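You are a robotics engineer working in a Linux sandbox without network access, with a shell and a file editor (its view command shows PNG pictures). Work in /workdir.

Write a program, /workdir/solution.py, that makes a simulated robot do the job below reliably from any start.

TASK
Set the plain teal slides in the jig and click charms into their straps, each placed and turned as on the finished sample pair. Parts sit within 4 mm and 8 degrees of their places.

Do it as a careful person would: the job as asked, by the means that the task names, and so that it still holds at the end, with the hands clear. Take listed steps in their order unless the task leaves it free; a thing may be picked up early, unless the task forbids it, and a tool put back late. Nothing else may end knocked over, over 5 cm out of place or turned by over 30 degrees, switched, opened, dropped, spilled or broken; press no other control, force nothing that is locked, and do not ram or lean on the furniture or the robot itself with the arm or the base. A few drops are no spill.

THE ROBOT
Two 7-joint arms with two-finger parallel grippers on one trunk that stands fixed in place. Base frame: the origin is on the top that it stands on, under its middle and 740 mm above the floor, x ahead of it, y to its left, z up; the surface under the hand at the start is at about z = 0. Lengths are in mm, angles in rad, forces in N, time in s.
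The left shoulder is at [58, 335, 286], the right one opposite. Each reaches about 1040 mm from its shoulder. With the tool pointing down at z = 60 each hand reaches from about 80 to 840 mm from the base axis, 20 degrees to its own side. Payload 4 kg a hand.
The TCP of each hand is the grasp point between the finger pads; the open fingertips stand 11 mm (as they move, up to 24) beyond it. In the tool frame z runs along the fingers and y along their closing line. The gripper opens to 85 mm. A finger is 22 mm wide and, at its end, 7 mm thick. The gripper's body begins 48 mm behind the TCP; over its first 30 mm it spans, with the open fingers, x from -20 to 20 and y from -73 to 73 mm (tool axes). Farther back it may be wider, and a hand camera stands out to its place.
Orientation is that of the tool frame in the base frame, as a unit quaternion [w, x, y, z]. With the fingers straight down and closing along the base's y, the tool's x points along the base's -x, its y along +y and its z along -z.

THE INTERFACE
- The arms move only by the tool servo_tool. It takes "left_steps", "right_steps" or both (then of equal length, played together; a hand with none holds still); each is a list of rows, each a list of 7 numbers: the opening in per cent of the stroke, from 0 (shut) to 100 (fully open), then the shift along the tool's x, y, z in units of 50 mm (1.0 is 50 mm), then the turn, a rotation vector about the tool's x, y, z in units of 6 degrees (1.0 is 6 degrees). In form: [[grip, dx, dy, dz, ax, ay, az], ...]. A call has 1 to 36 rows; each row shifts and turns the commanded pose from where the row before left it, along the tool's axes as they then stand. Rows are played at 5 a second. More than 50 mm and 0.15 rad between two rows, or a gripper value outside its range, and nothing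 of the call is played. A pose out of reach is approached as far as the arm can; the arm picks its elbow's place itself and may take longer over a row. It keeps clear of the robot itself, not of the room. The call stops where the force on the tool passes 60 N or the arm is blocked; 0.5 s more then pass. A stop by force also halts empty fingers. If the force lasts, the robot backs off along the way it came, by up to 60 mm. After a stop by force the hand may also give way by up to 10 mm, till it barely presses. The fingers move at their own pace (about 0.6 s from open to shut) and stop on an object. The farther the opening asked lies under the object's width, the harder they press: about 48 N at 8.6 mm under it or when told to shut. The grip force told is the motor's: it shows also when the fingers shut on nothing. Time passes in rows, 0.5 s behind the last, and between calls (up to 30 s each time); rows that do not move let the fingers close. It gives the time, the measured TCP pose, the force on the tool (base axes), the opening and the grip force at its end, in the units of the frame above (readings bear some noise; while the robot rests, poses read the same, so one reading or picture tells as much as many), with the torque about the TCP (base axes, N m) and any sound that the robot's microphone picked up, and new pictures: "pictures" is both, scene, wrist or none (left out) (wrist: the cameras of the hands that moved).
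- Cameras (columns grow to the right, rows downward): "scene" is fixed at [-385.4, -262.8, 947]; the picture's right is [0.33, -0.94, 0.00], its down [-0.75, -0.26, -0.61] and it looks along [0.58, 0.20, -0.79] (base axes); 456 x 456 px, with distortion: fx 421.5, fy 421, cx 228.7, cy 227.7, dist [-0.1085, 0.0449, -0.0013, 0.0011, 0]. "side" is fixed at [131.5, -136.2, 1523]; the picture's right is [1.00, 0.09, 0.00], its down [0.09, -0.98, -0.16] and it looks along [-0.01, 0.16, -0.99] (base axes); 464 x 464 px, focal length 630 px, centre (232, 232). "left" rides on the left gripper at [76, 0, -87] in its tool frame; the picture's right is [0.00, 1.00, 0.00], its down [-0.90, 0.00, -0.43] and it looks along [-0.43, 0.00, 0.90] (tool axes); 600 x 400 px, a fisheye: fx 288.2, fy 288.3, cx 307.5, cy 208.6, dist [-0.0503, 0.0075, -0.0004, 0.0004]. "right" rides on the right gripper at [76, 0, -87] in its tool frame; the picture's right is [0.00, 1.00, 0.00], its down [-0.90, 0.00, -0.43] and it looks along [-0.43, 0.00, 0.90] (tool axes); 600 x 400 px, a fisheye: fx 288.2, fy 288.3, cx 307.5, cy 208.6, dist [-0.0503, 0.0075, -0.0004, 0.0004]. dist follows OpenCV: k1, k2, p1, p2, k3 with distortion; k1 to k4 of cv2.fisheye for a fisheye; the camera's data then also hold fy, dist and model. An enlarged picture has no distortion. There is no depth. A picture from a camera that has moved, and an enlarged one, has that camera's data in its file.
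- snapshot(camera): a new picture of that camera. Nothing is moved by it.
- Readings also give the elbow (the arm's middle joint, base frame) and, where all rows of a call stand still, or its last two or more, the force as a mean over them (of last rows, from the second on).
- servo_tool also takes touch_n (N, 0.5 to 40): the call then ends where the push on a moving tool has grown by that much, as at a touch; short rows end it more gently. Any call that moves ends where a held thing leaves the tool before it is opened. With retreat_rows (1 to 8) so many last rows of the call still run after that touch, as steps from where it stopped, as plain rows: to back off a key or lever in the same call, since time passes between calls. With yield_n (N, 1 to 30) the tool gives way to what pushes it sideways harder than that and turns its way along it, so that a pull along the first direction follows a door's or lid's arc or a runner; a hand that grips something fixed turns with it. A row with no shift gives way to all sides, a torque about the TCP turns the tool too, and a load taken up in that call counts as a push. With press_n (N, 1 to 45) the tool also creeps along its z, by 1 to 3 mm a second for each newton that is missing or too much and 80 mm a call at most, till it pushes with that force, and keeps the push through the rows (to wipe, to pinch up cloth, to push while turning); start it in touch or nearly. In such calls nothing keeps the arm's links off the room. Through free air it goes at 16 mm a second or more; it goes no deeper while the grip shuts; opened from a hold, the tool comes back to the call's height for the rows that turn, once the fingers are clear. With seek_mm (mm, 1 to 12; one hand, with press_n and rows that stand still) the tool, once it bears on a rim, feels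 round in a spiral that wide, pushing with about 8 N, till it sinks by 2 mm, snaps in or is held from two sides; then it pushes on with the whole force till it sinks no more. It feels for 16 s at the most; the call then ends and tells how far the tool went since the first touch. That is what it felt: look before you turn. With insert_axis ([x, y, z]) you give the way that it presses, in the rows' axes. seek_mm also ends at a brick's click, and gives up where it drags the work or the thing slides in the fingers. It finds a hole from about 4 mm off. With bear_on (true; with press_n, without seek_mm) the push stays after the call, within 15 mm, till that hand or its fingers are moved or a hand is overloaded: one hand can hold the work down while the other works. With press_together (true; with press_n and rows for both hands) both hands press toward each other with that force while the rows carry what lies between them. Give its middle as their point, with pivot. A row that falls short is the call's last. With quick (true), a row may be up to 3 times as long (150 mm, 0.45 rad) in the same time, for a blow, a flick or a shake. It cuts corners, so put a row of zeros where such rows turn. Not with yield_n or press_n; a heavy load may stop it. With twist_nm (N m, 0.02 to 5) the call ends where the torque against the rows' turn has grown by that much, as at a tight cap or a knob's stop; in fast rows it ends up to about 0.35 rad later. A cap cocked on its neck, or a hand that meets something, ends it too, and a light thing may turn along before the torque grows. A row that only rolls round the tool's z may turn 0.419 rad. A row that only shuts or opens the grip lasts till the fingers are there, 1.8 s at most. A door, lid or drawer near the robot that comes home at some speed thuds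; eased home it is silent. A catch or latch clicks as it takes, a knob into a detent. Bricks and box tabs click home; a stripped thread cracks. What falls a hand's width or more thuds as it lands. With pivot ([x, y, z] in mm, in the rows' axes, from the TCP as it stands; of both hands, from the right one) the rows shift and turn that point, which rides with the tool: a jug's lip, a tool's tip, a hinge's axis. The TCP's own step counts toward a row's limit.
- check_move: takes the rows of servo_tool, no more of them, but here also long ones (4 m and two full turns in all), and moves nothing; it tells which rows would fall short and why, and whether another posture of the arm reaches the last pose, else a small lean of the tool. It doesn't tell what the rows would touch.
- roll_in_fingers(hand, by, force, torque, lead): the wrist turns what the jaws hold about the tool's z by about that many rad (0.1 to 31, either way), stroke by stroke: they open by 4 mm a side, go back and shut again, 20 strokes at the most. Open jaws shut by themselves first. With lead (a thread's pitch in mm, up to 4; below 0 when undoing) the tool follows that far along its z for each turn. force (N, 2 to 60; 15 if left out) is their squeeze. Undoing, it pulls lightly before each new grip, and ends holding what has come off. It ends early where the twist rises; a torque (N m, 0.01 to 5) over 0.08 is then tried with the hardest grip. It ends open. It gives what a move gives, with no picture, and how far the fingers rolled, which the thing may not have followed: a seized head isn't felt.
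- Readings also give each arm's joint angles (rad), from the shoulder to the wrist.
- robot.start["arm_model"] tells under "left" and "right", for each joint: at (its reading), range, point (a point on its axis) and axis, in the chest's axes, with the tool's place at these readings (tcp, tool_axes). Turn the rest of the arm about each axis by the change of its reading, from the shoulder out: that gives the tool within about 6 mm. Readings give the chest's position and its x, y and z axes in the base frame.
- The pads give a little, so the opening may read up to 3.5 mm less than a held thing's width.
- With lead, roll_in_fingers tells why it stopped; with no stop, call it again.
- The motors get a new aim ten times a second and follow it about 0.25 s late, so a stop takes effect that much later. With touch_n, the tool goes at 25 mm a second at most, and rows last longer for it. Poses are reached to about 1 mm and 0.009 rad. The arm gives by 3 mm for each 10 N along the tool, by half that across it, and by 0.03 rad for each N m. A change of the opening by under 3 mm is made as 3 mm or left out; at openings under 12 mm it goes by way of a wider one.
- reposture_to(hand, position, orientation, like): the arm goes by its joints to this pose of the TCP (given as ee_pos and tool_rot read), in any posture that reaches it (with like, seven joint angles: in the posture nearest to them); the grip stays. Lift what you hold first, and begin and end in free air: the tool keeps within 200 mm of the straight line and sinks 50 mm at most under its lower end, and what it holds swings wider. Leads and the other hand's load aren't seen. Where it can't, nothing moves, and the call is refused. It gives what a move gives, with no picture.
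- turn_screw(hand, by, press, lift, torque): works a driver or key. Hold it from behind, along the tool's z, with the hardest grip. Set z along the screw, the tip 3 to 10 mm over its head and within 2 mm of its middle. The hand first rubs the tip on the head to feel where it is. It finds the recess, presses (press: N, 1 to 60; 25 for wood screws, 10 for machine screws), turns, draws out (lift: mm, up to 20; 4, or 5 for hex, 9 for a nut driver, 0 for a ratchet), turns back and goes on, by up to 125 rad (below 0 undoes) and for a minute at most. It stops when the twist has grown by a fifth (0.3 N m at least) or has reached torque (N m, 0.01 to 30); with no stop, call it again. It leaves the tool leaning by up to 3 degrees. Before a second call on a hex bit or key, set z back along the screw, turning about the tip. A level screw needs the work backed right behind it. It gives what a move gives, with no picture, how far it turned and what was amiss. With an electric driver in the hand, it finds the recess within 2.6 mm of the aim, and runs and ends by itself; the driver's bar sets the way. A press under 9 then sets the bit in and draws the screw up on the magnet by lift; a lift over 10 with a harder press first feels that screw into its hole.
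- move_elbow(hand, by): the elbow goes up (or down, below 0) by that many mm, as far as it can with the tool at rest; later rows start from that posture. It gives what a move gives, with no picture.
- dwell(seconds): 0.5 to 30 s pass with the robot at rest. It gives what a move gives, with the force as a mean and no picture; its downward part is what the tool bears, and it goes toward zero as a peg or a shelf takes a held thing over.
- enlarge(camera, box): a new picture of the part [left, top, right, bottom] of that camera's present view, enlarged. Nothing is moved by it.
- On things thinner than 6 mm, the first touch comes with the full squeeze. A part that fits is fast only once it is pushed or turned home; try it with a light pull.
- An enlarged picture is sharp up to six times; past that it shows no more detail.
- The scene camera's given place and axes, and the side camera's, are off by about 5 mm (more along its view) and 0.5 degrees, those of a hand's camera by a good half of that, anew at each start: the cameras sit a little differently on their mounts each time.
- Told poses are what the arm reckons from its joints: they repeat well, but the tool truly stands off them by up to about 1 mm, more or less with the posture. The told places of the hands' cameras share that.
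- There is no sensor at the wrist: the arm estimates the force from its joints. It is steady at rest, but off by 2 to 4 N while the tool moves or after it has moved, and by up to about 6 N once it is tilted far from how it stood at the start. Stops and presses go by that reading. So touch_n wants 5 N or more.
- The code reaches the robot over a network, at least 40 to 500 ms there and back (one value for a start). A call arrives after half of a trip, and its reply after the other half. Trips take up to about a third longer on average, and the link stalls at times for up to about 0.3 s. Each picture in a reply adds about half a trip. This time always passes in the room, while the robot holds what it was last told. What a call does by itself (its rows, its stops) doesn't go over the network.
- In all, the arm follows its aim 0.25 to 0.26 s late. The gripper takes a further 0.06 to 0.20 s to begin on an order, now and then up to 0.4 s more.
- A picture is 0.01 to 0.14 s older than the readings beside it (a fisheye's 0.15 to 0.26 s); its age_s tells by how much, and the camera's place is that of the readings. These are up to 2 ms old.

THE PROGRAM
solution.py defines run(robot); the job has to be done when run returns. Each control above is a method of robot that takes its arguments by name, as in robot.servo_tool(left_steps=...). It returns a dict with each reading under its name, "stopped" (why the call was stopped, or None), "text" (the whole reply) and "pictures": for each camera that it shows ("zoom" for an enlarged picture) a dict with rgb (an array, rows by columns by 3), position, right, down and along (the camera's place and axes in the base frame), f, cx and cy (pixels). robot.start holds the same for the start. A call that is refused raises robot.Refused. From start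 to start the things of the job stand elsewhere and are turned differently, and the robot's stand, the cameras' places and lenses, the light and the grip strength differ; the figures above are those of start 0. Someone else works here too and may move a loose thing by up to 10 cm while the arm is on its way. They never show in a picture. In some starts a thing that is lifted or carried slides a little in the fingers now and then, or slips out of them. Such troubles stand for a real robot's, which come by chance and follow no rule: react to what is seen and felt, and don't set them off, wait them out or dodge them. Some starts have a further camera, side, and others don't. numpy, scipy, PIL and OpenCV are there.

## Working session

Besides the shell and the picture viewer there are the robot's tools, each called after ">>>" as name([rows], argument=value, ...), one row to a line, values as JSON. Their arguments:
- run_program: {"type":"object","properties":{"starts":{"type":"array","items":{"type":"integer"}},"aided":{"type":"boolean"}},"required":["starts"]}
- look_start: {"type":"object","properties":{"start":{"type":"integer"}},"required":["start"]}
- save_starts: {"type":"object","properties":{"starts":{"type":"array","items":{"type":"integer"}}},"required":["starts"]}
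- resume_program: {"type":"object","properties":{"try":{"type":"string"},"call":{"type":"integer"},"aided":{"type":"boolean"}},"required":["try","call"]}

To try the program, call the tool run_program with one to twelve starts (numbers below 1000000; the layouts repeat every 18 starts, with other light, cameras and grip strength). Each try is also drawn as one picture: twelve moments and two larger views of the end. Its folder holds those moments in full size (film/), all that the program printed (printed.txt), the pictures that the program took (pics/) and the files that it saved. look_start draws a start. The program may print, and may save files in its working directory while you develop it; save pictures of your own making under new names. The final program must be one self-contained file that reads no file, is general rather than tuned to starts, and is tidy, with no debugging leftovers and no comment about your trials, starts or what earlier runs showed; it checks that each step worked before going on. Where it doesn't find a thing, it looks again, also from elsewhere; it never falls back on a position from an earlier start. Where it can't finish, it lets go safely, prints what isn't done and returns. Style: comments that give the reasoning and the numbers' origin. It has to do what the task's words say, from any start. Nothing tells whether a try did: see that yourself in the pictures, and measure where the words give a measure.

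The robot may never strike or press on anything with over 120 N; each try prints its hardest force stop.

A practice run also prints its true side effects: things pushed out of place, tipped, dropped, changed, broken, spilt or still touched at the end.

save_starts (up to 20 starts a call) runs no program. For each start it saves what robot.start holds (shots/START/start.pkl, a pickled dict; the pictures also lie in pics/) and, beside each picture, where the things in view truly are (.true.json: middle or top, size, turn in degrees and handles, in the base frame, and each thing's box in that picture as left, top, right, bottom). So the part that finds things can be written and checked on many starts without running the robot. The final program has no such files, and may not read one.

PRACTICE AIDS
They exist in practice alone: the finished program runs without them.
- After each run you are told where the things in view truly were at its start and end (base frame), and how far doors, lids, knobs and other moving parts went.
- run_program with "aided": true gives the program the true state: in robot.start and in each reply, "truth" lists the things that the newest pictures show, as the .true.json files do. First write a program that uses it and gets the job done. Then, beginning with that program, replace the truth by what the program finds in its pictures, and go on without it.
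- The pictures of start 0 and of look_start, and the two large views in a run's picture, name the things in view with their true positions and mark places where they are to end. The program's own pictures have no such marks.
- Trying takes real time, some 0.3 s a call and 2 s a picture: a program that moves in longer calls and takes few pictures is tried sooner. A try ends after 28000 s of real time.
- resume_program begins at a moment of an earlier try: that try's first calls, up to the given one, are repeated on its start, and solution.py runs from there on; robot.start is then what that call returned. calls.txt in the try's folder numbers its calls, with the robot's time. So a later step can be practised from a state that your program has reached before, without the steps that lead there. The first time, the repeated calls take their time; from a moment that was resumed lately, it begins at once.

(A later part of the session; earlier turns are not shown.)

```bash
cd /workdir && ls dev && wc -l dev/p*.py dev/d_dev.py && cat dev/full.sh dev/mk.sh
```

```text
calls.py
cues.py
d_dev.py
d_log.py
d_seat.py
d_truth.py
dbg.py
ed.py
fake.py
full.sh
h.py
he_left.pkl
he_right.pkl
jt.py
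mk.sh
p1_geom.py
p2_parts.py
p3_vision.py
p4_motion.py
p5_things.py
p6_survey.py
p7_plan.py
p8_job.py
rv.py
sim.py
sim2.py
sims.sh
tab.py
v.py
w.py
wide.py
x1.py
x10.py
x11.py
x12.py
x2.py
x3.py
x4.py
x5.py
x6.py
x7.py
x8.py
x9.py
x_base.py
x_kin.py
   127 dev/p1_geom.py
   199 dev/p2_parts.py
   211 dev/p3_vision.py
   553 dev/p4_motion.py
   133 dev/p5_things.py
   295 dev/p6_survey.py
   202 dev/p7_plan.py
   519 dev/p8_job.py
    56 dev/d_dev.py
  2295 total
#!/bin/bash
/workdir/dev/mk.sh p1_geom.py p2_parts.py p3_vision.py p4_motion.py p5_things.py p6_survey.py p7_plan.py p8_job.py d_dev.py
#!/bin/bash
cd /workdir/dev; cat "$@" > ../solution.py
```

```bash
cd /workdir && cat dev/p1_geom.py dev/p2_parts.py
```

```text
import re
from collections import namedtuple
from contextlib import nullcontext, suppress
from functools import cached_property, lru_cache, partial, reduce
from itertools import islice, product

import cv2
import numpy as np
from numpy.lib.stride_tricks import sliding_window_view
from scipy.ndimage import gaussian_filter1d, maximum_filter1d
from scipy.spatial.distance import cdist
from scipy.spatial.transform import Rotation, Slerp

# ---------------------------------------------------------------------------------------------
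# Geometry.  Lengths are in mm.  A pose is a 4 x 4 matrix; most helpers also take stacks of them.
# ---------------------------------------------------------------------------------------------

EX, EY, EZ = np.eye(3)
rad, deg = np.radians, np.degrees


def norm(v):
    return np.linalg.norm(v, axis=-1)


def unit(v):
    return v / np.maximum(norm(v), 1e-9)[..., None]


def turn(axis, angle):
    """Rotation matrices."""
    K = np.cross(np.eye(3), unit(np.asarray(axis, float))[..., None, :])
    a = np.asarray(angle, float)[..., None, None]
    return np.eye(3) + np.sin(a) * K + (1 - np.cos(a)) * (K @ K)


def pose_of(R=np.eye(3), p=(0, 0, 0)):
    p = np.asarray(p, float)
    T = np.zeros(np.broadcast_shapes(R.shape[:-2], p.shape[:-1]) + (4, 4))
    T[..., :3, :3], T[..., :3, 3], T[..., 3, 3] = R, p, 1
    return T


def shift(x, y, z):
    return pose_of(p=(x, y, z))


def flat_pose(x, y, z, yaw):
    return pose_of(turn(EZ, yaw), (x, y, z))


def rot(T):
    return T[..., :3, :3]


def pos(T):
    return T[..., :3, 3]


def inv(T):
    return np.linalg.inv(T)


def carry(T, points):
    """Points (n x 3) taken from a pose's own frame to the frame that it is given in."""
    return points @ np.swapaxes(rot(T), -1, -2) + pos(T)[..., None, :]


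def moved(T, by):
    return pose_of(rot(T), pos(T) + by)


def rotvec(R):
    return Rotation.from_matrix(R).as_rotvec()


def from_rotvec(v):
    return Rotation.from_rotvec(v).as_matrix()


def yaw_of(T):
    return np.arctan2(T[..., 1, 0], T[..., 0, 0])


def wrap(angle, period=2 * np.pi):
    return (angle + period / 2) % period - period / 2


def grid(*axes):
    return np.stack(np.meshgrid(*axes, indexing="ij"), -1).reshape(-1, len(axes))


def at_height(xy, z):
    return np.column_stack([xy, np.broadcast_to(z, len(xy))])


def circle(radius, centre=(0, 0), n=48):
    a = np.arange(n) * 2 * np.pi / n
    return np.column_stack([np.cos(a), np.sin(a)]) * radius + centre


def along(line, step, closed=True):
    """Evenly spaced points on a polyline, and its direction at each."""
    line = np.asarray(line, float)
    if closed:
        line = np.vstack([line, line[:1]])
    run = np.r_[0, np.cumsum(norm(np.diff(line, axis=0)))]
    n = max(1, round(run[-1] / step))
    s = (np.arange(n) + 0.5) * run[-1] / n

    def point(at):
        return np.column_stack([np.interp(at, run, c) for c in line.T])

    return point(s), unit(point(s + step / 4) - point(s - step / 4))


def edges_of(lines, step, closed=True):
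    """Several polylines as one array of rows [x, y, z, direction]."""
    return np.vstack([np.hstack(along(line, step, closed)) for line in lines])


def box_distance(points, low, high):
    """Signed distance of points from an axis-parallel box."""
    d = np.maximum(np.asarray(low) - points, points - np.asarray(high))
    return norm(np.maximum(d, 0)) + np.minimum(d.max(-1), 0)


# ---------------------------------------------------------------------------------------------
# The gripper and the parts.  Sizes are from the robot's description, or were measured on
# enlarged pictures from the hand cameras.
# ---------------------------------------------------------------------------------------------

STROKE = 85.0       # the gripper's widest opening
SPARE = 7.0         # the fingers open this much wider than what they take
PAD_HALF = 11.0     # half a finger's width
DOWN = np.diag([-1.0, 1.0, -1.0])   # fingers straight down, closing along the base's y


def fingertip(gap):
    """How far the tips stand beyond the TCP: they swing on 57.5 mm links, from 11 to 24.5 mm."""
    return np.sqrt(57.5 ** 2 - (gap / 2 - 5.5) ** 2) - 33


def gripper_boxes(gap):
    """The hand as boxes (low corner, high corner) in the tool frame; the first four are thin."""
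    h, tip = gap / 2, fingertip(gap)
    finger = [((-PAD_HALF, h, tip - 37.5), (PAD_HALF, h + 7.5, tip)),     # pad
              ((-7.5, h + 6, tip - 40), (7.5, h + 13.5, tip - 6)),        # its backing
              ((-15, h + 1, tip - 60), (15, h + 33, tip - 39)),           # knuckle
              ((-20, min(h, 10), -92), (20, max(66, h + 33), -55))]       # links
    both = [box for (a, b) in finger
            for box in ((a, b), ((a[0], -b[1], a[2]), (b[0], -a[1], b[2])))]
    return np.array(both + [((-20, -42, -102), (20, 42, -48)),            # palm
                            ((-56, -17, -123), (-30, 17, -84)),           # connector
                            ((35, -15, -125), (98, 15, -83)),             # camera
                            ((30, -45, -170), (76, 45, -134))])           # wrist module


def box_skin(low, high, step):
    axes = [np.linspace(a, b, int(np.ceil((b - a) / step)) + 1) for a, b in zip(low, high)]
    points = grid(*axes)
    return points[box_distance(points, low, high) > -1e-6]


@lru_cache(maxsize=None)
def gripper_skin(gap):
    """Rows [x, y, z, margin] on the hand: the fingers need little room, the rest gets more."""
    boxes = gripper_boxes(gap)
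    fingers = np.vstack([box_skin(*box, 5.5) for box in boxes[:4]])
    body = np.vstack([box_skin(*box, 17) for box in boxes[4:]]
                     + [at_height(circle(38, n=14), z) for z in range(-102, -230, -25)])
    return np.vstack([at_height(fingers, 0), at_height(body, 4)])


def pad_edges(gap):
    """The edges of both pads that a hand's own camera sees sharply, in the tool frame."""
    h, tip, x = gap / 2, fingertip(gap), PAD_HALF
    lines = np.array([[(x, h + 1.54, tip - 36), (x, h + 1.54, tip - 6)],      # light strip, inside
                      [(x, h + 6.57, tip - 36), (x, h + 6.57, tip - 14)],     # and outside
                      [(x, h + 2, tip - 37.5), (x, h + 6, tip - 37.5)],       # its rear end
                      [(x - 1, h + 1, tip - 1.94), (x - 1, h + 6, tip - 1.94)],   # rounded tip
                      [(-x, h, tip - 34), (-x, h, tip - 6)]])                 # far edge
    return edges_of([*lines, *(lines * (1, -1, 1))], 0.7, closed=False)


def spikes(n, outer, inner):
    """A star's outline, with one point up."""
    return circle(1, n=2 * n)[:, ::-1] * np.tile([outer, inner], n)[:, None]


HEAD = 9.0          # thickness of a charm's head
PEG = 8.0           # length of the peg under it
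PEG_RADIUS = 3.0    # it tapers to 1.8 mm over its last 2 mm
EMBLEM = 0.7        # the emblem stands this far out of the face
MIDDLE = EZ * HEAD / 2


def sphere(n):
    """Evenly spread directions."""
    z, angle = np.linspace(-1, 1, 2 * n + 1)[1::2], np.arange(n) * np.pi * (3 - 5 ** 0.5)
    return at_height(np.column_stack([np.cos(angle), np.sin(angle)]) * np.sqrt(1 - z * z)[:, None], z)


SIGHTS = sphere(200)


class Outline:
    """A flat figure made of polygons, with a table of the signed distance from its border."""

    def __init__(self, pieces, half, scale, rounding=0.0):
        self.half, self.scale = half, scale     # the table's reach in mm, and its cells per mm
        cells = np.zeros((2 * half * scale + 1,) * 2, np.uint8)
        for piece in pieces:
            corners = np.round((np.array(piece) + half) * scale * 16).astype(np.int32)
            cv2.fillPoly(cells, [corners], 1, shift=4)
        if rounding:
            disc = cv2.getStructuringElement(cv2.MORPH_ELLIPSE, (2 * round(rounding * scale) + 1,) * 2)
            cells = cv2.morphologyEx(cells, cv2.MORPH_OPEN, disc)
        inside, outside = (cv2.distanceTransform(c, cv2.DIST_L2, 0) for c in (cells, 1 - cells))
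        self.table = (outside - inside) / scale

    def border(self, level=0.0):
        """The line at that distance from the border, counter-clockwise."""
        inside = (self.table < level).astype(np.uint8)
        contour = cv2.findContours(inside, cv2.RETR_EXTERNAL, cv2.CHAIN_APPROX_NONE)[0][0]
        return gaussian_filter1d(contour[::-1, 0] / self.scale - self.half, 2, 0, mode="wrap")

    def distance(self, xy):
        near = np.clip(xy, -self.half, self.half)
        cell = np.round((near + self.half) * self.scale).astype(int)
        return self.table[cell[..., 1], cell[..., 0]] + norm(xy - near)


class Shape:
    """A kind of charm.  Its frame: origin where the peg meets the head, z out of the face."""

    def __init__(self, name, pieces, emblem, symmetry, grips, rounding=0.0):
        self.name, self.symmetry, self.grips = name, symmetry, grips
        self.figure = Outline(pieces, 16, 20, rounding)
        self.outline = self.figure.border()
        self.rim, heading = along(self.outline, 0.2)
        heading = unit(np.roll(self.rim, -1, 0) - np.roll(self.rim, 1, 0))
        self.outward = heading[:, ::-1] * (1, -1)
        self.bend = np.arccos(np.clip(np.sum(np.roll(heading, 2, 0) * np.roll(heading, -2, 0), 1),
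                                      -1, 1))
        self.corners = (self.bend > 0.9) & (self.bend == maximum_filter1d(self.bend, 9, mode="wrap"))
        self.emblem = np.array(emblem)
        self.fixed_edges = np.vstack([
            edges_of([at_height(self.outline, z) for z in (0, HEAD)], 1.0),
            edges_of([at_height(self.emblem, HEAD + EMBLEM), at_height(circle(1.8), -PEG),
                      at_height(circle(PEG_RADIUS), 0)], 1.0)])
        self.skin = np.vstack([at_height(self.rim[::8], z) for z in (0, HEAD / 2, HEAD)]
                              + [at_height(circle(r, n=8), z)
                                 for r, z in ((1.8, -PEG), (PEG_RADIUS, 2 - PEG), (PEG_RADIUS, -3))]
                              + [at_height(self.emblem[::4], HEAD + EMBLEM)])

    def distance(self, points):
        """Signed distance (roughly) of points in the charm's frame from the charm."""
        xy, z = points[..., :2], points[..., 2]
        head = np.maximum(self.figure.distance(xy), np.abs(z - HEAD / 2) - HEAD / 2)
        radius = np.interp(z, (-PEG, 2 - PEG), (1.8, PEG_RADIUS))
        return np.minimum(head, np.maximum(norm(xy) - radius, np.abs(z + PEG / 2 - 1) - PEG / 2 - 1))

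    def face(self, scale):
        """Points on the face: its outline, shrunk."""
        return at_height(scale * self.rim[::8], HEAD)

    def edges_from(self, eye):
        """Creases and outlines that can be seen from a point given in the charm's frame."""
        facing = np.sum(self.outward * (eye[:2] - self.rim), 1) > 0
        upright = self.corners | ((facing != np.roll(facing, 1)) & (self.bend < 0.9))
        upright &= ~np.roll(upright, 1) & ~np.roll(upright, 2)
        walls = [(*xy, z, 0, 0, 1) for xy in self.rim[upright] for z in np.arange(1, HEAD)]
        side = np.cross(unit(eye * (1, 1, 0) + 1e-6), EZ)
        peg = edges_of([[s * 1.8 - PEG * EZ, s * PEG_RADIUS + (2 - PEG) * EZ, s * PEG_RADIUS]
                        for s in (side, -side)], 1.0, closed=False)
        e = np.vstack([self.fixed_edges, peg, np.reshape(walls, (-1, 6))])
        sight = unit(eye - e[:, :3])
        steps = np.array([0.5, 1, 1.7, 2.5, 3.5, 5, 6.5, 8, 10, 12, 14, 17, 20])
        clear = self.distance(e[:, None, :3] + sight[:, None] * steps[:, None]).min(1) > -0.17
        return e[clear & (norm(np.cross(sight, e[:, 3:])) > 0.3)]

    @cached_property
    def looks(self):
        """For each line of sight, 80 of the edges that it shows, about the head's middle."""
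        seen = [self.edges_from(200 * sight) for sight in SIGHTS]
        picks = [e[np.linspace(0, len(e) - 1, 80).astype(int)] for e in seen]
        return np.array(picks) - np.r_[MIDDLE, 0, 0, 0]

    @cached_property
    def attitudes(self):
        """All ways in which it can be turned, 15 degrees apart."""
        leans = np.array([turn(np.cross(EZ, sight), np.arccos(sight[2])) for sight in SIGHTS])
        spins = np.linspace(0, 2 * np.pi / self.symmetry, -(-24 // self.symmetry), endpoint=False)
        return (leans[:, None] @ turn(EZ, spins)).reshape(-1, 3, 3)

    def edges(self, view, pose):
        return self.edges_from(carry(inv(pose), view.eye[None])[0])


# Last come the closing lines (degrees from the charm's x) on which flat pads hold a head
# squarely, each with half the distance between the points that a pad touches there.  Where that
# is 0 the head is held between two bulges, which is less sure.
SHAPES = {shape.name: shape for shape in (
    Shape("heart", [circle(6.5, (5, 3.5)), circle(6.5, (-5, 3.5)),
                    [(0, -11.5), (10.6, 0.4), (0, 4), (-10.6, 0.4)]],
          spikes(4, 3.7, 1.35), 1, {0: 0, 41.7: 1, 90: 5, 138.3: 1}),
    Shape("flower", [circle(7.2)] + [circle(4.35, c) for c in circle(7.25, n=6)[:, ::-1]],
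          circle(4.0), 6, {30 * k: 0 if k % 2 else 3.6 for k in range(6)}),
    Shape("star", [spikes(5, 14.15, 6.98)],
          circle(3.05), 5, {18 * k: 6.8 if k % 2 else 0 for k in range(10)}, rounding=1.2),
    Shape("fish", [circle(np.array([8.95, 7.1]), (2.5, 0)), [(-11.45, 6.35), (-11.45, -6.35), (-4, 0)]],
          circle(1.9, (5.95, 1.75)), 1, {0: 1, 90: 1}))}

# A slide's frame: origin under its middle, x towards the toes.  The outline is that of the rim
# round the jig's left pocket, as rows [x, outer side, inner side]; a sole is 8.7 mm smaller.
RIM = np.array([(-116.4, 1, -1), (-114.7, 16.5, -15.5), (-110, 26.2, -25.3), (-102.5, 33.2, -32.2),
                (-88, 39.2, -38.3), (-72, 41.4, -40.5), (-44, 41.4, -39.9), (-27, 43.7, -40.8),
                (0, 47.6, -45.3), (23, 50.2, -49.4), (50, 51.1, -51.2), (75, 47.7, -49.4),
                (90, 42, -44.6), (100, 35.2, -38.8), (110, 23.5, -27.8), (114, 14, -19), (116.2, 0, -4)])
FOOT = Outline([np.vstack([RIM[:, :2], RIM[::-1, ::2]])], 125, 4)
SOLE = -8.7
STRAP_TOP = 60.0
STRAP_ENDS = (-2.3, 68.5)
HOLES = at_height(grid((15, 51), (-15, 15)), STRAP_TOP)
HOLE_RADIUS = 3.35
```

```bash
cd /workdir && cat dev/p3_vision.py dev/p5_things.py
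```

```text
# ---------------------------------------------------------------------------------------------
# Pictures
# ---------------------------------------------------------------------------------------------

def camera_pose(picture):
    axes = np.column_stack([picture[k] for k in ("right", "down", "along")])
    return pose_of(Rotation.from_matrix(axes).as_matrix(), picture["position"])


class View:
    """An enlarged (so undistorted) picture, with the pose of the camera that took it."""

    def __init__(self, picture, pose):
        self.rgb = cv2.GaussianBlur(picture["rgb"].astype(np.float32), (0, 0), 0.7)
        self.f, self.centre = picture["f"], np.array([picture["cx"], picture["cy"]]) - 0.5
        self.pose = pose

    @property
    def eye(self):
        return pos(self.pose)

    def pixel(self, points):
        local = (points - self.eye) @ rot(self.pose)
        return local[..., :2] / np.maximum(local[..., 2:], 1e-3) * self.f + self.centre

    def ray(self, pixel):
        return unit(rot(self.pose) @ np.r_[pixel - self.centre, self.f])

    def shows(self, points):
        uv = self.pixel(points)
        return np.all((uv > 2) & (uv < np.array(self.rgb.shape[1::-1]) - 3), -1)

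    def colours(self, points):
        """The picture's colours at a two-dimensional array of points."""
        uv = self.pixel(points).astype(np.float32)
        return cv2.remap(self.rgb, uv[..., 0], uv[..., 1], cv2.INTER_LINEAR,
                         borderMode=cv2.BORDER_REPLICATE)

    @cached_property
    def white(self):
        """The table's colour; in a wide view, that is most of what is light."""
        sound = self.rgb[self.rgb.max(2) < 250]     # burnt-out spots have lost their colour
        return np.median(sound[sound.min(1) >= np.percentile(sound.min(1), 60)], 0)

    def hsv(self, points, white=None):
        """Hue (-60 to 300 degrees), saturation and brightness; by default against the table."""
        rgb = self.colours(points) / (white or self.white) * self.shows(points)[..., None]
        hue, saturation, brightness = cv2.split(cv2.cvtColor(rgb.astype(np.float32), cv2.COLOR_RGB2HSV))
        return (hue + 60) % 360 - 60, saturation, brightness


class EdgeMap:
    """How near each spot of a picture is to an edge, for eight directions, in coarse cells."""

    BORDER = 12     # empty cells round it, so that shifted outlines stay inside

    def __init__(self, view, cell):
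        self.view, self.cell = view, cell       # cell: in pixels
        fine = cv2.resize(view.rgb, None, fx=3 / cell, fy=3 / cell, interpolation=cv2.INTER_AREA)
        gx, gy = (cv2.Scharr(fine, cv2.CV_32F, *d) / 16 for d in ((1, 0), (0, 1)))
        xx, xy, yy = (np.mean(a * b, 2) for a, b in ((gx, gx), (gx, gy), (gy, gy)))
        strength = np.hypot(xx - yy, 2 * xy)
        angle, strength = np.arctan2(2 * xy, xx - yy) + np.pi, strength / (strength + 9 ** 2)
        layers = []
        for k in range(8):
            layer = strength * np.maximum(np.cos(angle - k * np.pi / 4), 0) ** 2
            layer = cv2.GaussianBlur(cv2.dilate(layer, np.ones((3, 3))), (0, 0), 1.2)
            layers.append(np.pad(layer[1::3, 1::3], self.BORDER))
        self.layers = np.array(layers, np.float32)

    def match(self, points, directions, reach):
        """Slides each set of edges by up to reach cells; gives its best score and shift (px)."""
        uv = self.view.pixel(points)
        du, dv = np.moveaxis(self.view.pixel(points + directions) - uv, -1, 0)
        layer = np.round(np.arctan2(dv, du) * 8 / np.pi).astype(int) % 8
        width = 2 * reach + 1
        windows = sliding_window_view(self.layers, (width, width), (1, 2))
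        corner = np.floor((uv + 0.5) / self.cell).astype(int) + self.BORDER - reach
        u, v = np.moveaxis(np.clip(corner, 0, np.array(windows.shape[2:0:-1]) - 1), -1, 0)
        total = sum(windows[layer[:, i], v[:, i], u[:, i]] for i in range(u.shape[1]))
        total = total.reshape(len(points), -1) / u.shape[1]
        best = total.argmax(1)
        return total.max(1), (np.column_stack([best % width, best // width]) - reach) * self.cell


def meeting_point(views, pixels):
    """The point nearest to one ray from each view."""
    across = [np.eye(3) - np.outer(ray, ray) for ray in map(View.ray, views, pixels)]
    return np.linalg.solve(sum(across), sum(a @ view.eye for a, view in zip(across, views)))


def find_edges(view, points, directions, reach):
    """Looks across each expected edge for a step in colour, up to reach mm away.

    Returns the direction searched, the step's offset along it, and its contrast in grey levels.
    """
    across = unit(np.cross(points - view.eye, directions))
    pixel = np.median(norm(points - view.eye)) / view.f
    step = max(reach / 10, 0.7 * pixel)
    n = max(3, round(reach / step))
    s = np.arange(-n - 1, n + 2) * step
    line = points[:, None] + across[:, None] * s[:, None]
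    profile = sum(view.colours(line + directions[:, None] * k * step) for k in (-1.5, 0, 1.5)) / 3
    contrast = norm(profile[:, 2:] - profile[:, :-2]) / 3 ** 0.5
    peak = (contrast[:, 1:-1] >= contrast[:, :-2]) & (contrast[:, 1:-1] >= contrast[:, 2:])
    nearness = np.exp(-(s[2:-2] / (n * step)) ** 2)
    k = np.argmax(peak * contrast[:, 1:-1] / (contrast[:, 1:-1] + 15) * nearness, 1) + 1
    i = np.arange(len(points))
    a, b, c = contrast[i, k - 1], contrast[i, k], contrast[i, k + 1]
    offset = s[k + 1] + step * np.clip((c - a) / np.maximum(4 * b - 2 * a - 2 * c, 1e-6), -1, 1)
    return across, offset, b * peak[i, k - 1] * view.shows(points)


def fit_pose(edges, views, pose, reaches, doubt=(20, 1.0), prior=None):
    """Moves a pose until the thing's edges lie on those in the pictures.

    edges(view, pose) gives the edges that this view should show, in the thing's frame.  The
    search narrows by reaches (mm).  doubt is how far the prior pose may be off (mm, rad; one
    number each, or one per axis).  Returns the pose and the share of the edges that was found.
    """
    prior = pose if prior is None else prior
    stiffness = np.r_[np.ones(3) / np.square(doubt[0]), np.ones(3) / np.square(doubt[1])]
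    share = 0.0
    for reach in reaches:
        rows, offsets, weights = [], [], []
        for view in views:
            e = edges(view, pose)
            if len(e) < 4:
                continue
            points = carry(pose, e[:, :3])
            across, offset, contrast = find_edges(view, points, e[:, 3:] @ rot(pose).T, reach)
            rows.append(np.hstack([across, np.cross(points - pos(pose), across)]))
            offsets.append(offset)
            weights.append(contrast ** 2 / (contrast ** 2 + 5 ** 2))    # grain gives 1 to 3 levels
        if not rows:
            return pose, 0.0
        J, b, w0 = np.vstack(rows), np.concatenate(offsets), np.concatenate(weights)
        back = np.r_[pos(prior) - pos(pose), rotvec(rot(prior) @ rot(pose).T)]
        x = np.zeros(6)
        for scale in reach * np.array([0.8, 0.4, 0.3]):
            w = w0 / (1 + ((b - J @ x) / scale) ** 2) ** 2 / max(scale, 0.3) ** 2
            x = np.linalg.solve(J.T * w @ J + np.diag(stiffness), J.T @ (w * b) + stiffness * back)
        share = np.mean((w0 > 0.4) & (np.abs(b - J @ x) < reach / 2))
        pose = pose_of(from_rotvec(x[3:]) @ rot(pose), pos(pose) + x[:3])
    return pose, share


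def mount_error(view, gap):
    """Where a hand's camera really sits, from how it sees its own pads; and how well they fit.

    The view has the camera's told pose in the tool frame.  That is off by some millimetres, most
    of all along the line of sight.
    """
    edges, near = pad_edges(gap), EdgeMap(view, view.f / 130)
    offsets = grid(*[np.arange(-n, n + 0.1, step) for n, step in ((8, 0.8), (8, 0.8), (16, 2))])
    offsets = offsets @ rot(view.pose).T
    score = near.match(edges[::2, :3] + offsets[:, None], edges[::2, 3:], 0)[0]
    fits = [fit_pose(lambda *_: edges, [view], shift(*offset), (1, 0.6, 0.4, 0.4), (6, 0.008), np.eye(4))
            for offset in offsets[np.argsort(-score)[:12]]]
    pads, share = max(fits, key=lambda fit: fit[1])
    return inv(pads @ view.pose) @ view.pose, share


def likeness(view, pose, word, size):
    """How well the print round a pose's origin matches a word of that height and length; x is up.

    The right word gives about 0.8, anything else less than 0.4.
    """
    place = at_height(grid(np.arange(34, -34, -1) / 32, np.arange(84, -84, -1) / 128) * size, 0)
    ink = -view.colours(carry(pose, place).reshape(68, -1, 3))[..., 1]
    ink -= cv2.GaussianBlur(ink, (0, 0), 10)
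    letters = cv2.putText(np.zeros((120, 500), np.uint8), word, (10, 90), 0, 3, 255, 11)
    x, y, w, h = cv2.boundingRect(letters)
    letters = cv2.resize(letters[y:y + h, x:x + w], (128, 32), interpolation=cv2.INTER_AREA)
    return cv2.matchTemplate(ink, letters.astype(np.float32), cv2.TM_CCOEFF_NORMED).max()


def search_flat(edges, view, centre, z):
    """Tries a thing that stands level at height z at all turns near a point; the best fit first."""
    yaws = rad(np.arange(0, 360, 3))
    poses = flat_pose(*centre[:2], z, yaws)
    e, distance = edges(view, poses[0]), norm(view.eye - centre)
    near = EdgeMap(view, 3 * view.f / distance)
    score, by = near.match(carry(poses, e[:, :3]), carry(pose_of(rot(poses)), e[:, 3:]), 8)
    fits = []
    for _ in range(4):
        i = np.argmax(score)
        ray = view.ray(view.pixel(centre) + by[i])
        pose = moved(poses[i], view.eye + ray * (centre - view.eye)[2] / ray[2] - centre)
        fits.append(fit_pose(edges, [view], pose, (6, 4, 2.5, 1.5, 1.5), ((20, 20, 0.01), (1e-4, 1e-4, 0.2))))
        score[np.abs(wrap(yaws - yaws[i])) < rad(12)] = 0
    return sorted(fits, key=lambda fit: -fit[1])


def search_charm(shape, views, centre, upright=False):
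    """Tries a shape in all attitudes within 8 mm of a point; gives the likeliest fits."""
    R, total, spots = shape.attitudes, 0, []
    if upright:
        R = turn(EZ, rad(np.arange(0, 360, 10)))
    for view in views:
        e = shape.looks[np.argmax((view.eye - centre) @ R @ SIGHTS.T, 1)]
        near = EdgeMap(view, view.f / norm(view.eye - centre))
        score, by = near.match(carry(pose_of(R, centre), e[..., :3]), carry(pose_of(R), e[..., 3:]), 8)
        total, spots = total + score, spots + [by + view.pixel(centre)]
    fits = []
    for _ in range(2 if upright else 8):
        i = np.argmax(total)
        pose = pose_of(R[i], meeting_point(views, [spot[i] for spot in spots]) - R[i] @ MIDDLE)
        fits.append(fit_pose(shape.edges, views, pose, (2.5, 1.5, 1, 0.6)))
        total[np.einsum("nij,ij->n", R, R[i]) > 1 + 2 * np.cos(rad(25))] = 0
    return fits


# ---------------------------------------------------------------------------------------------
# The things of the job: their bulk, and the edges that they show
# ---------------------------------------------------------------------------------------------

MAT = 3.0       # thickness of the mat under the sample pair


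def rectangle(x, y):
    return np.array([(x, y), (-x, y), (-x, -y), (x, -y)])


def rings(centres, radius):
    return edges_of([at_height(circle(radius), 0) + centre for centre in centres], 0.8)


class Charm(Solid):
    STANDOFF = 32.0     # from this far back the camera sees it between the fingertips
    SQUEEZES = (0,)     # the openings that are asked for, until the fingers press firmly

    def __init__(self, shape, pose):
        super().__init__(pose, (-13, -13, -PEG), (13, 13, HEAD + EMBLEM))
        self.shape, self.skin = shape, shape.skin
        self.distance, self.edges = shape.distance, shape.edges
        self.name, self.snapped = f"{shape.name} charm", False


class Slide(Solid):
    FEET = {1: "LEFT", -1: "RIGHT"}     # by side: the sign of y in the jig's frame
    FOOTBED, LIP = 21.0, 28.0
    STANDOFF = 60.0     # the fingertips stop above the strap, wherever that may have been moved
    SQUEEZES = (66, 46)     # 2 mm under its waist; where the foam gives, 46 mm makes 7 to 12 N
    RINGS = rings(HOLES - EZ, HOLE_RADIUS)      # the holes' borders show a little under the top
    STRAP = edges_of([at_height([(x, -28), (x, 28)], STRAP_TOP - 1) for x in STRAP_ENDS], 2, closed=False)

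    def __init__(self, pose, side=1, finished=False):
        super().__init__(pose, (-108, -44, 0), (108, 44, STRAP_TOP))
        self.side, self.finished, self.name = side, finished, f"{self.FEET[side].lower()} slide"
        self.squash = 1.0       # a grip on the strap shortens it by this factor
        self.sole, heading = along(FOOT.border(SOLE) * (1, side), 3)
        self.outward = unit(heading[:, ::-1] * (side, -side))
        self.skin = np.vstack([at_height(self.sole[::4], z) for z in (0, self.LIP)])

    @property
    def leaning(self):
        """One picture may suggest a tilt of up to 4 degrees where there is none."""
        return self.pose[2, 2] < np.cos(rad(5))

    def distance(self, points):
        inward = FOOT.distance(points[:, :2] * (1, self.side)) - SOLE
        top = np.where(inward < -12, self.FOOTBED, self.LIP)
        strap = box_distance(points, (STRAP_ENDS[0], -44, 0), (STRAP_ENDS[1], 44, STRAP_TOP))
        return np.minimum(np.maximum(inward, points[:, 2] - top), strap)

    def edges(self, view, pose):
        """The sole's outline is its rounded lip, or its foot where the wall faces the camera."""
        eye = carry(inv(pose), view.eye[None])[0]
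        facing = np.sum(self.outward * (eye[:2] - self.sole), 1) > 0
        sole = np.column_stack([self.sole, np.where(facing, 5, 23),
                                at_height(self.outward[:, ::-1] * (-1, 1), 0)])
        x_at_strap = sole[:, 0] + (eye[0] - sole[:, 0]) * (STRAP_TOP - sole[:, 2]) / (eye[2] - sole[:, 2])
        spans = np.sort([sole[:, 0], x_at_strap], 0)
        shown = (spans[1] < STRAP_ENDS[0] - 5) | (spans[0] > STRAP_ENDS[1] + 5)
        holes = self.RINGS
        for socket in self.riders:
            holes = np.vstack([holes[norm(holes[:, :3] - pos(socket.places[0])) > 6], socket.face])
        e = np.vstack([holes, self.STRAP, sole[shown]])
        e[:, 0] += (1 - self.squash) * (np.mean(STRAP_ENDS) - e[:, 0])
        return e

    def read_foot(self, view):
        """The side, from the word printed across the heel; None if there is none."""
        heel = self.pose @ shift(-82.5, 0, self.FOOTBED)
        return next((side for side, word in self.FEET.items() if likeness(view, heel, word, (8, 32)) > 0.55), None)


class Jig(Solid):
    """A 9 mm board with a 5 mm rim round each pocket; x towards the toes."""

    TOP, RIM_TOP, RIM_WIDTH, POCKET = 9.0, 14.0, 7.0, 53.0

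    def __init__(self, pose):
        super().__init__(pose, (-122, -120, 0), (122, 120, self.RIM_TOP))

    def rims(self, level):
        return [at_height((FOOT.border(level) + (0, self.POCKET)) * (1, side), self.RIM_TOP - 1)
                for side in Slide.FEET]

    def edges(self, *_):
        """The edges are bevelled, so they show a little inside the bulk."""
        return edges_of([at_height(rectangle(121.3, 119.3), self.TOP), *self.rims(-0.7), *self.rims(-7.3)], 4)

    def pocket(self, side):
        """A slide's place; the rim leaves a little more room at the toes than at the heel."""
        return self.pose @ shift(-0.8, side * self.POCKET, self.TOP)

    def distance(self, points):
        xy = np.column_stack([points[:, 0], np.abs(points[:, 1]) - self.POCKET])
        rim = np.abs(FOOT.distance(xy) + self.RIM_WIDTH / 2) - self.RIM_WIDTH / 2
        return np.minimum(box_distance(points, self.low, (*self.high[:2], self.TOP)),
                          np.maximum(rim, points[:, 2] - self.RIM_TOP))


class Rack(Solid):
    """A block with ten holes, in which a charm stands upright."""

    TOP = 14.0
    HOLES = at_height(grid(np.arange(-100, 101, 50), (-25, 25)), TOP)
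    RINGS = rings(HOLES, 3.6)

    def __init__(self, pose):
        super().__init__(pose, (-128, -55, 0), (128, 55, self.TOP))
        self.taken = np.zeros(len(self.HOLES), bool)    # holes that had a charm at first sight

    def edges(self, *_):
        return np.vstack([edges_of([at_height(rectangle(*self.high[:2]), self.TOP)], 4), self.RINGS])


class Sign(Solid):
    """A card that leans back on two struts.  Its frame: origin under its word, x to the back."""

    WORD = pose_of(turn(EY, rad(-60)), (0, 0, 68))

    def __init__(self, pose):
        super().__init__(pose, (-42, -86, 0), (52, 86, 95))

    def distance(self, points):
        slopes = (points - (-42, 0, 0)) @ (-0.87, 0, 0.5), (points - (52, 0, 0)) @ (0.95, 0, 0.32)
        return np.maximum(super().distance(points), np.maximum(*slopes))

    def read(self, view):
        return likeness(view, self.pose @ self.WORD, "SAMPLE", (23, 130))
```

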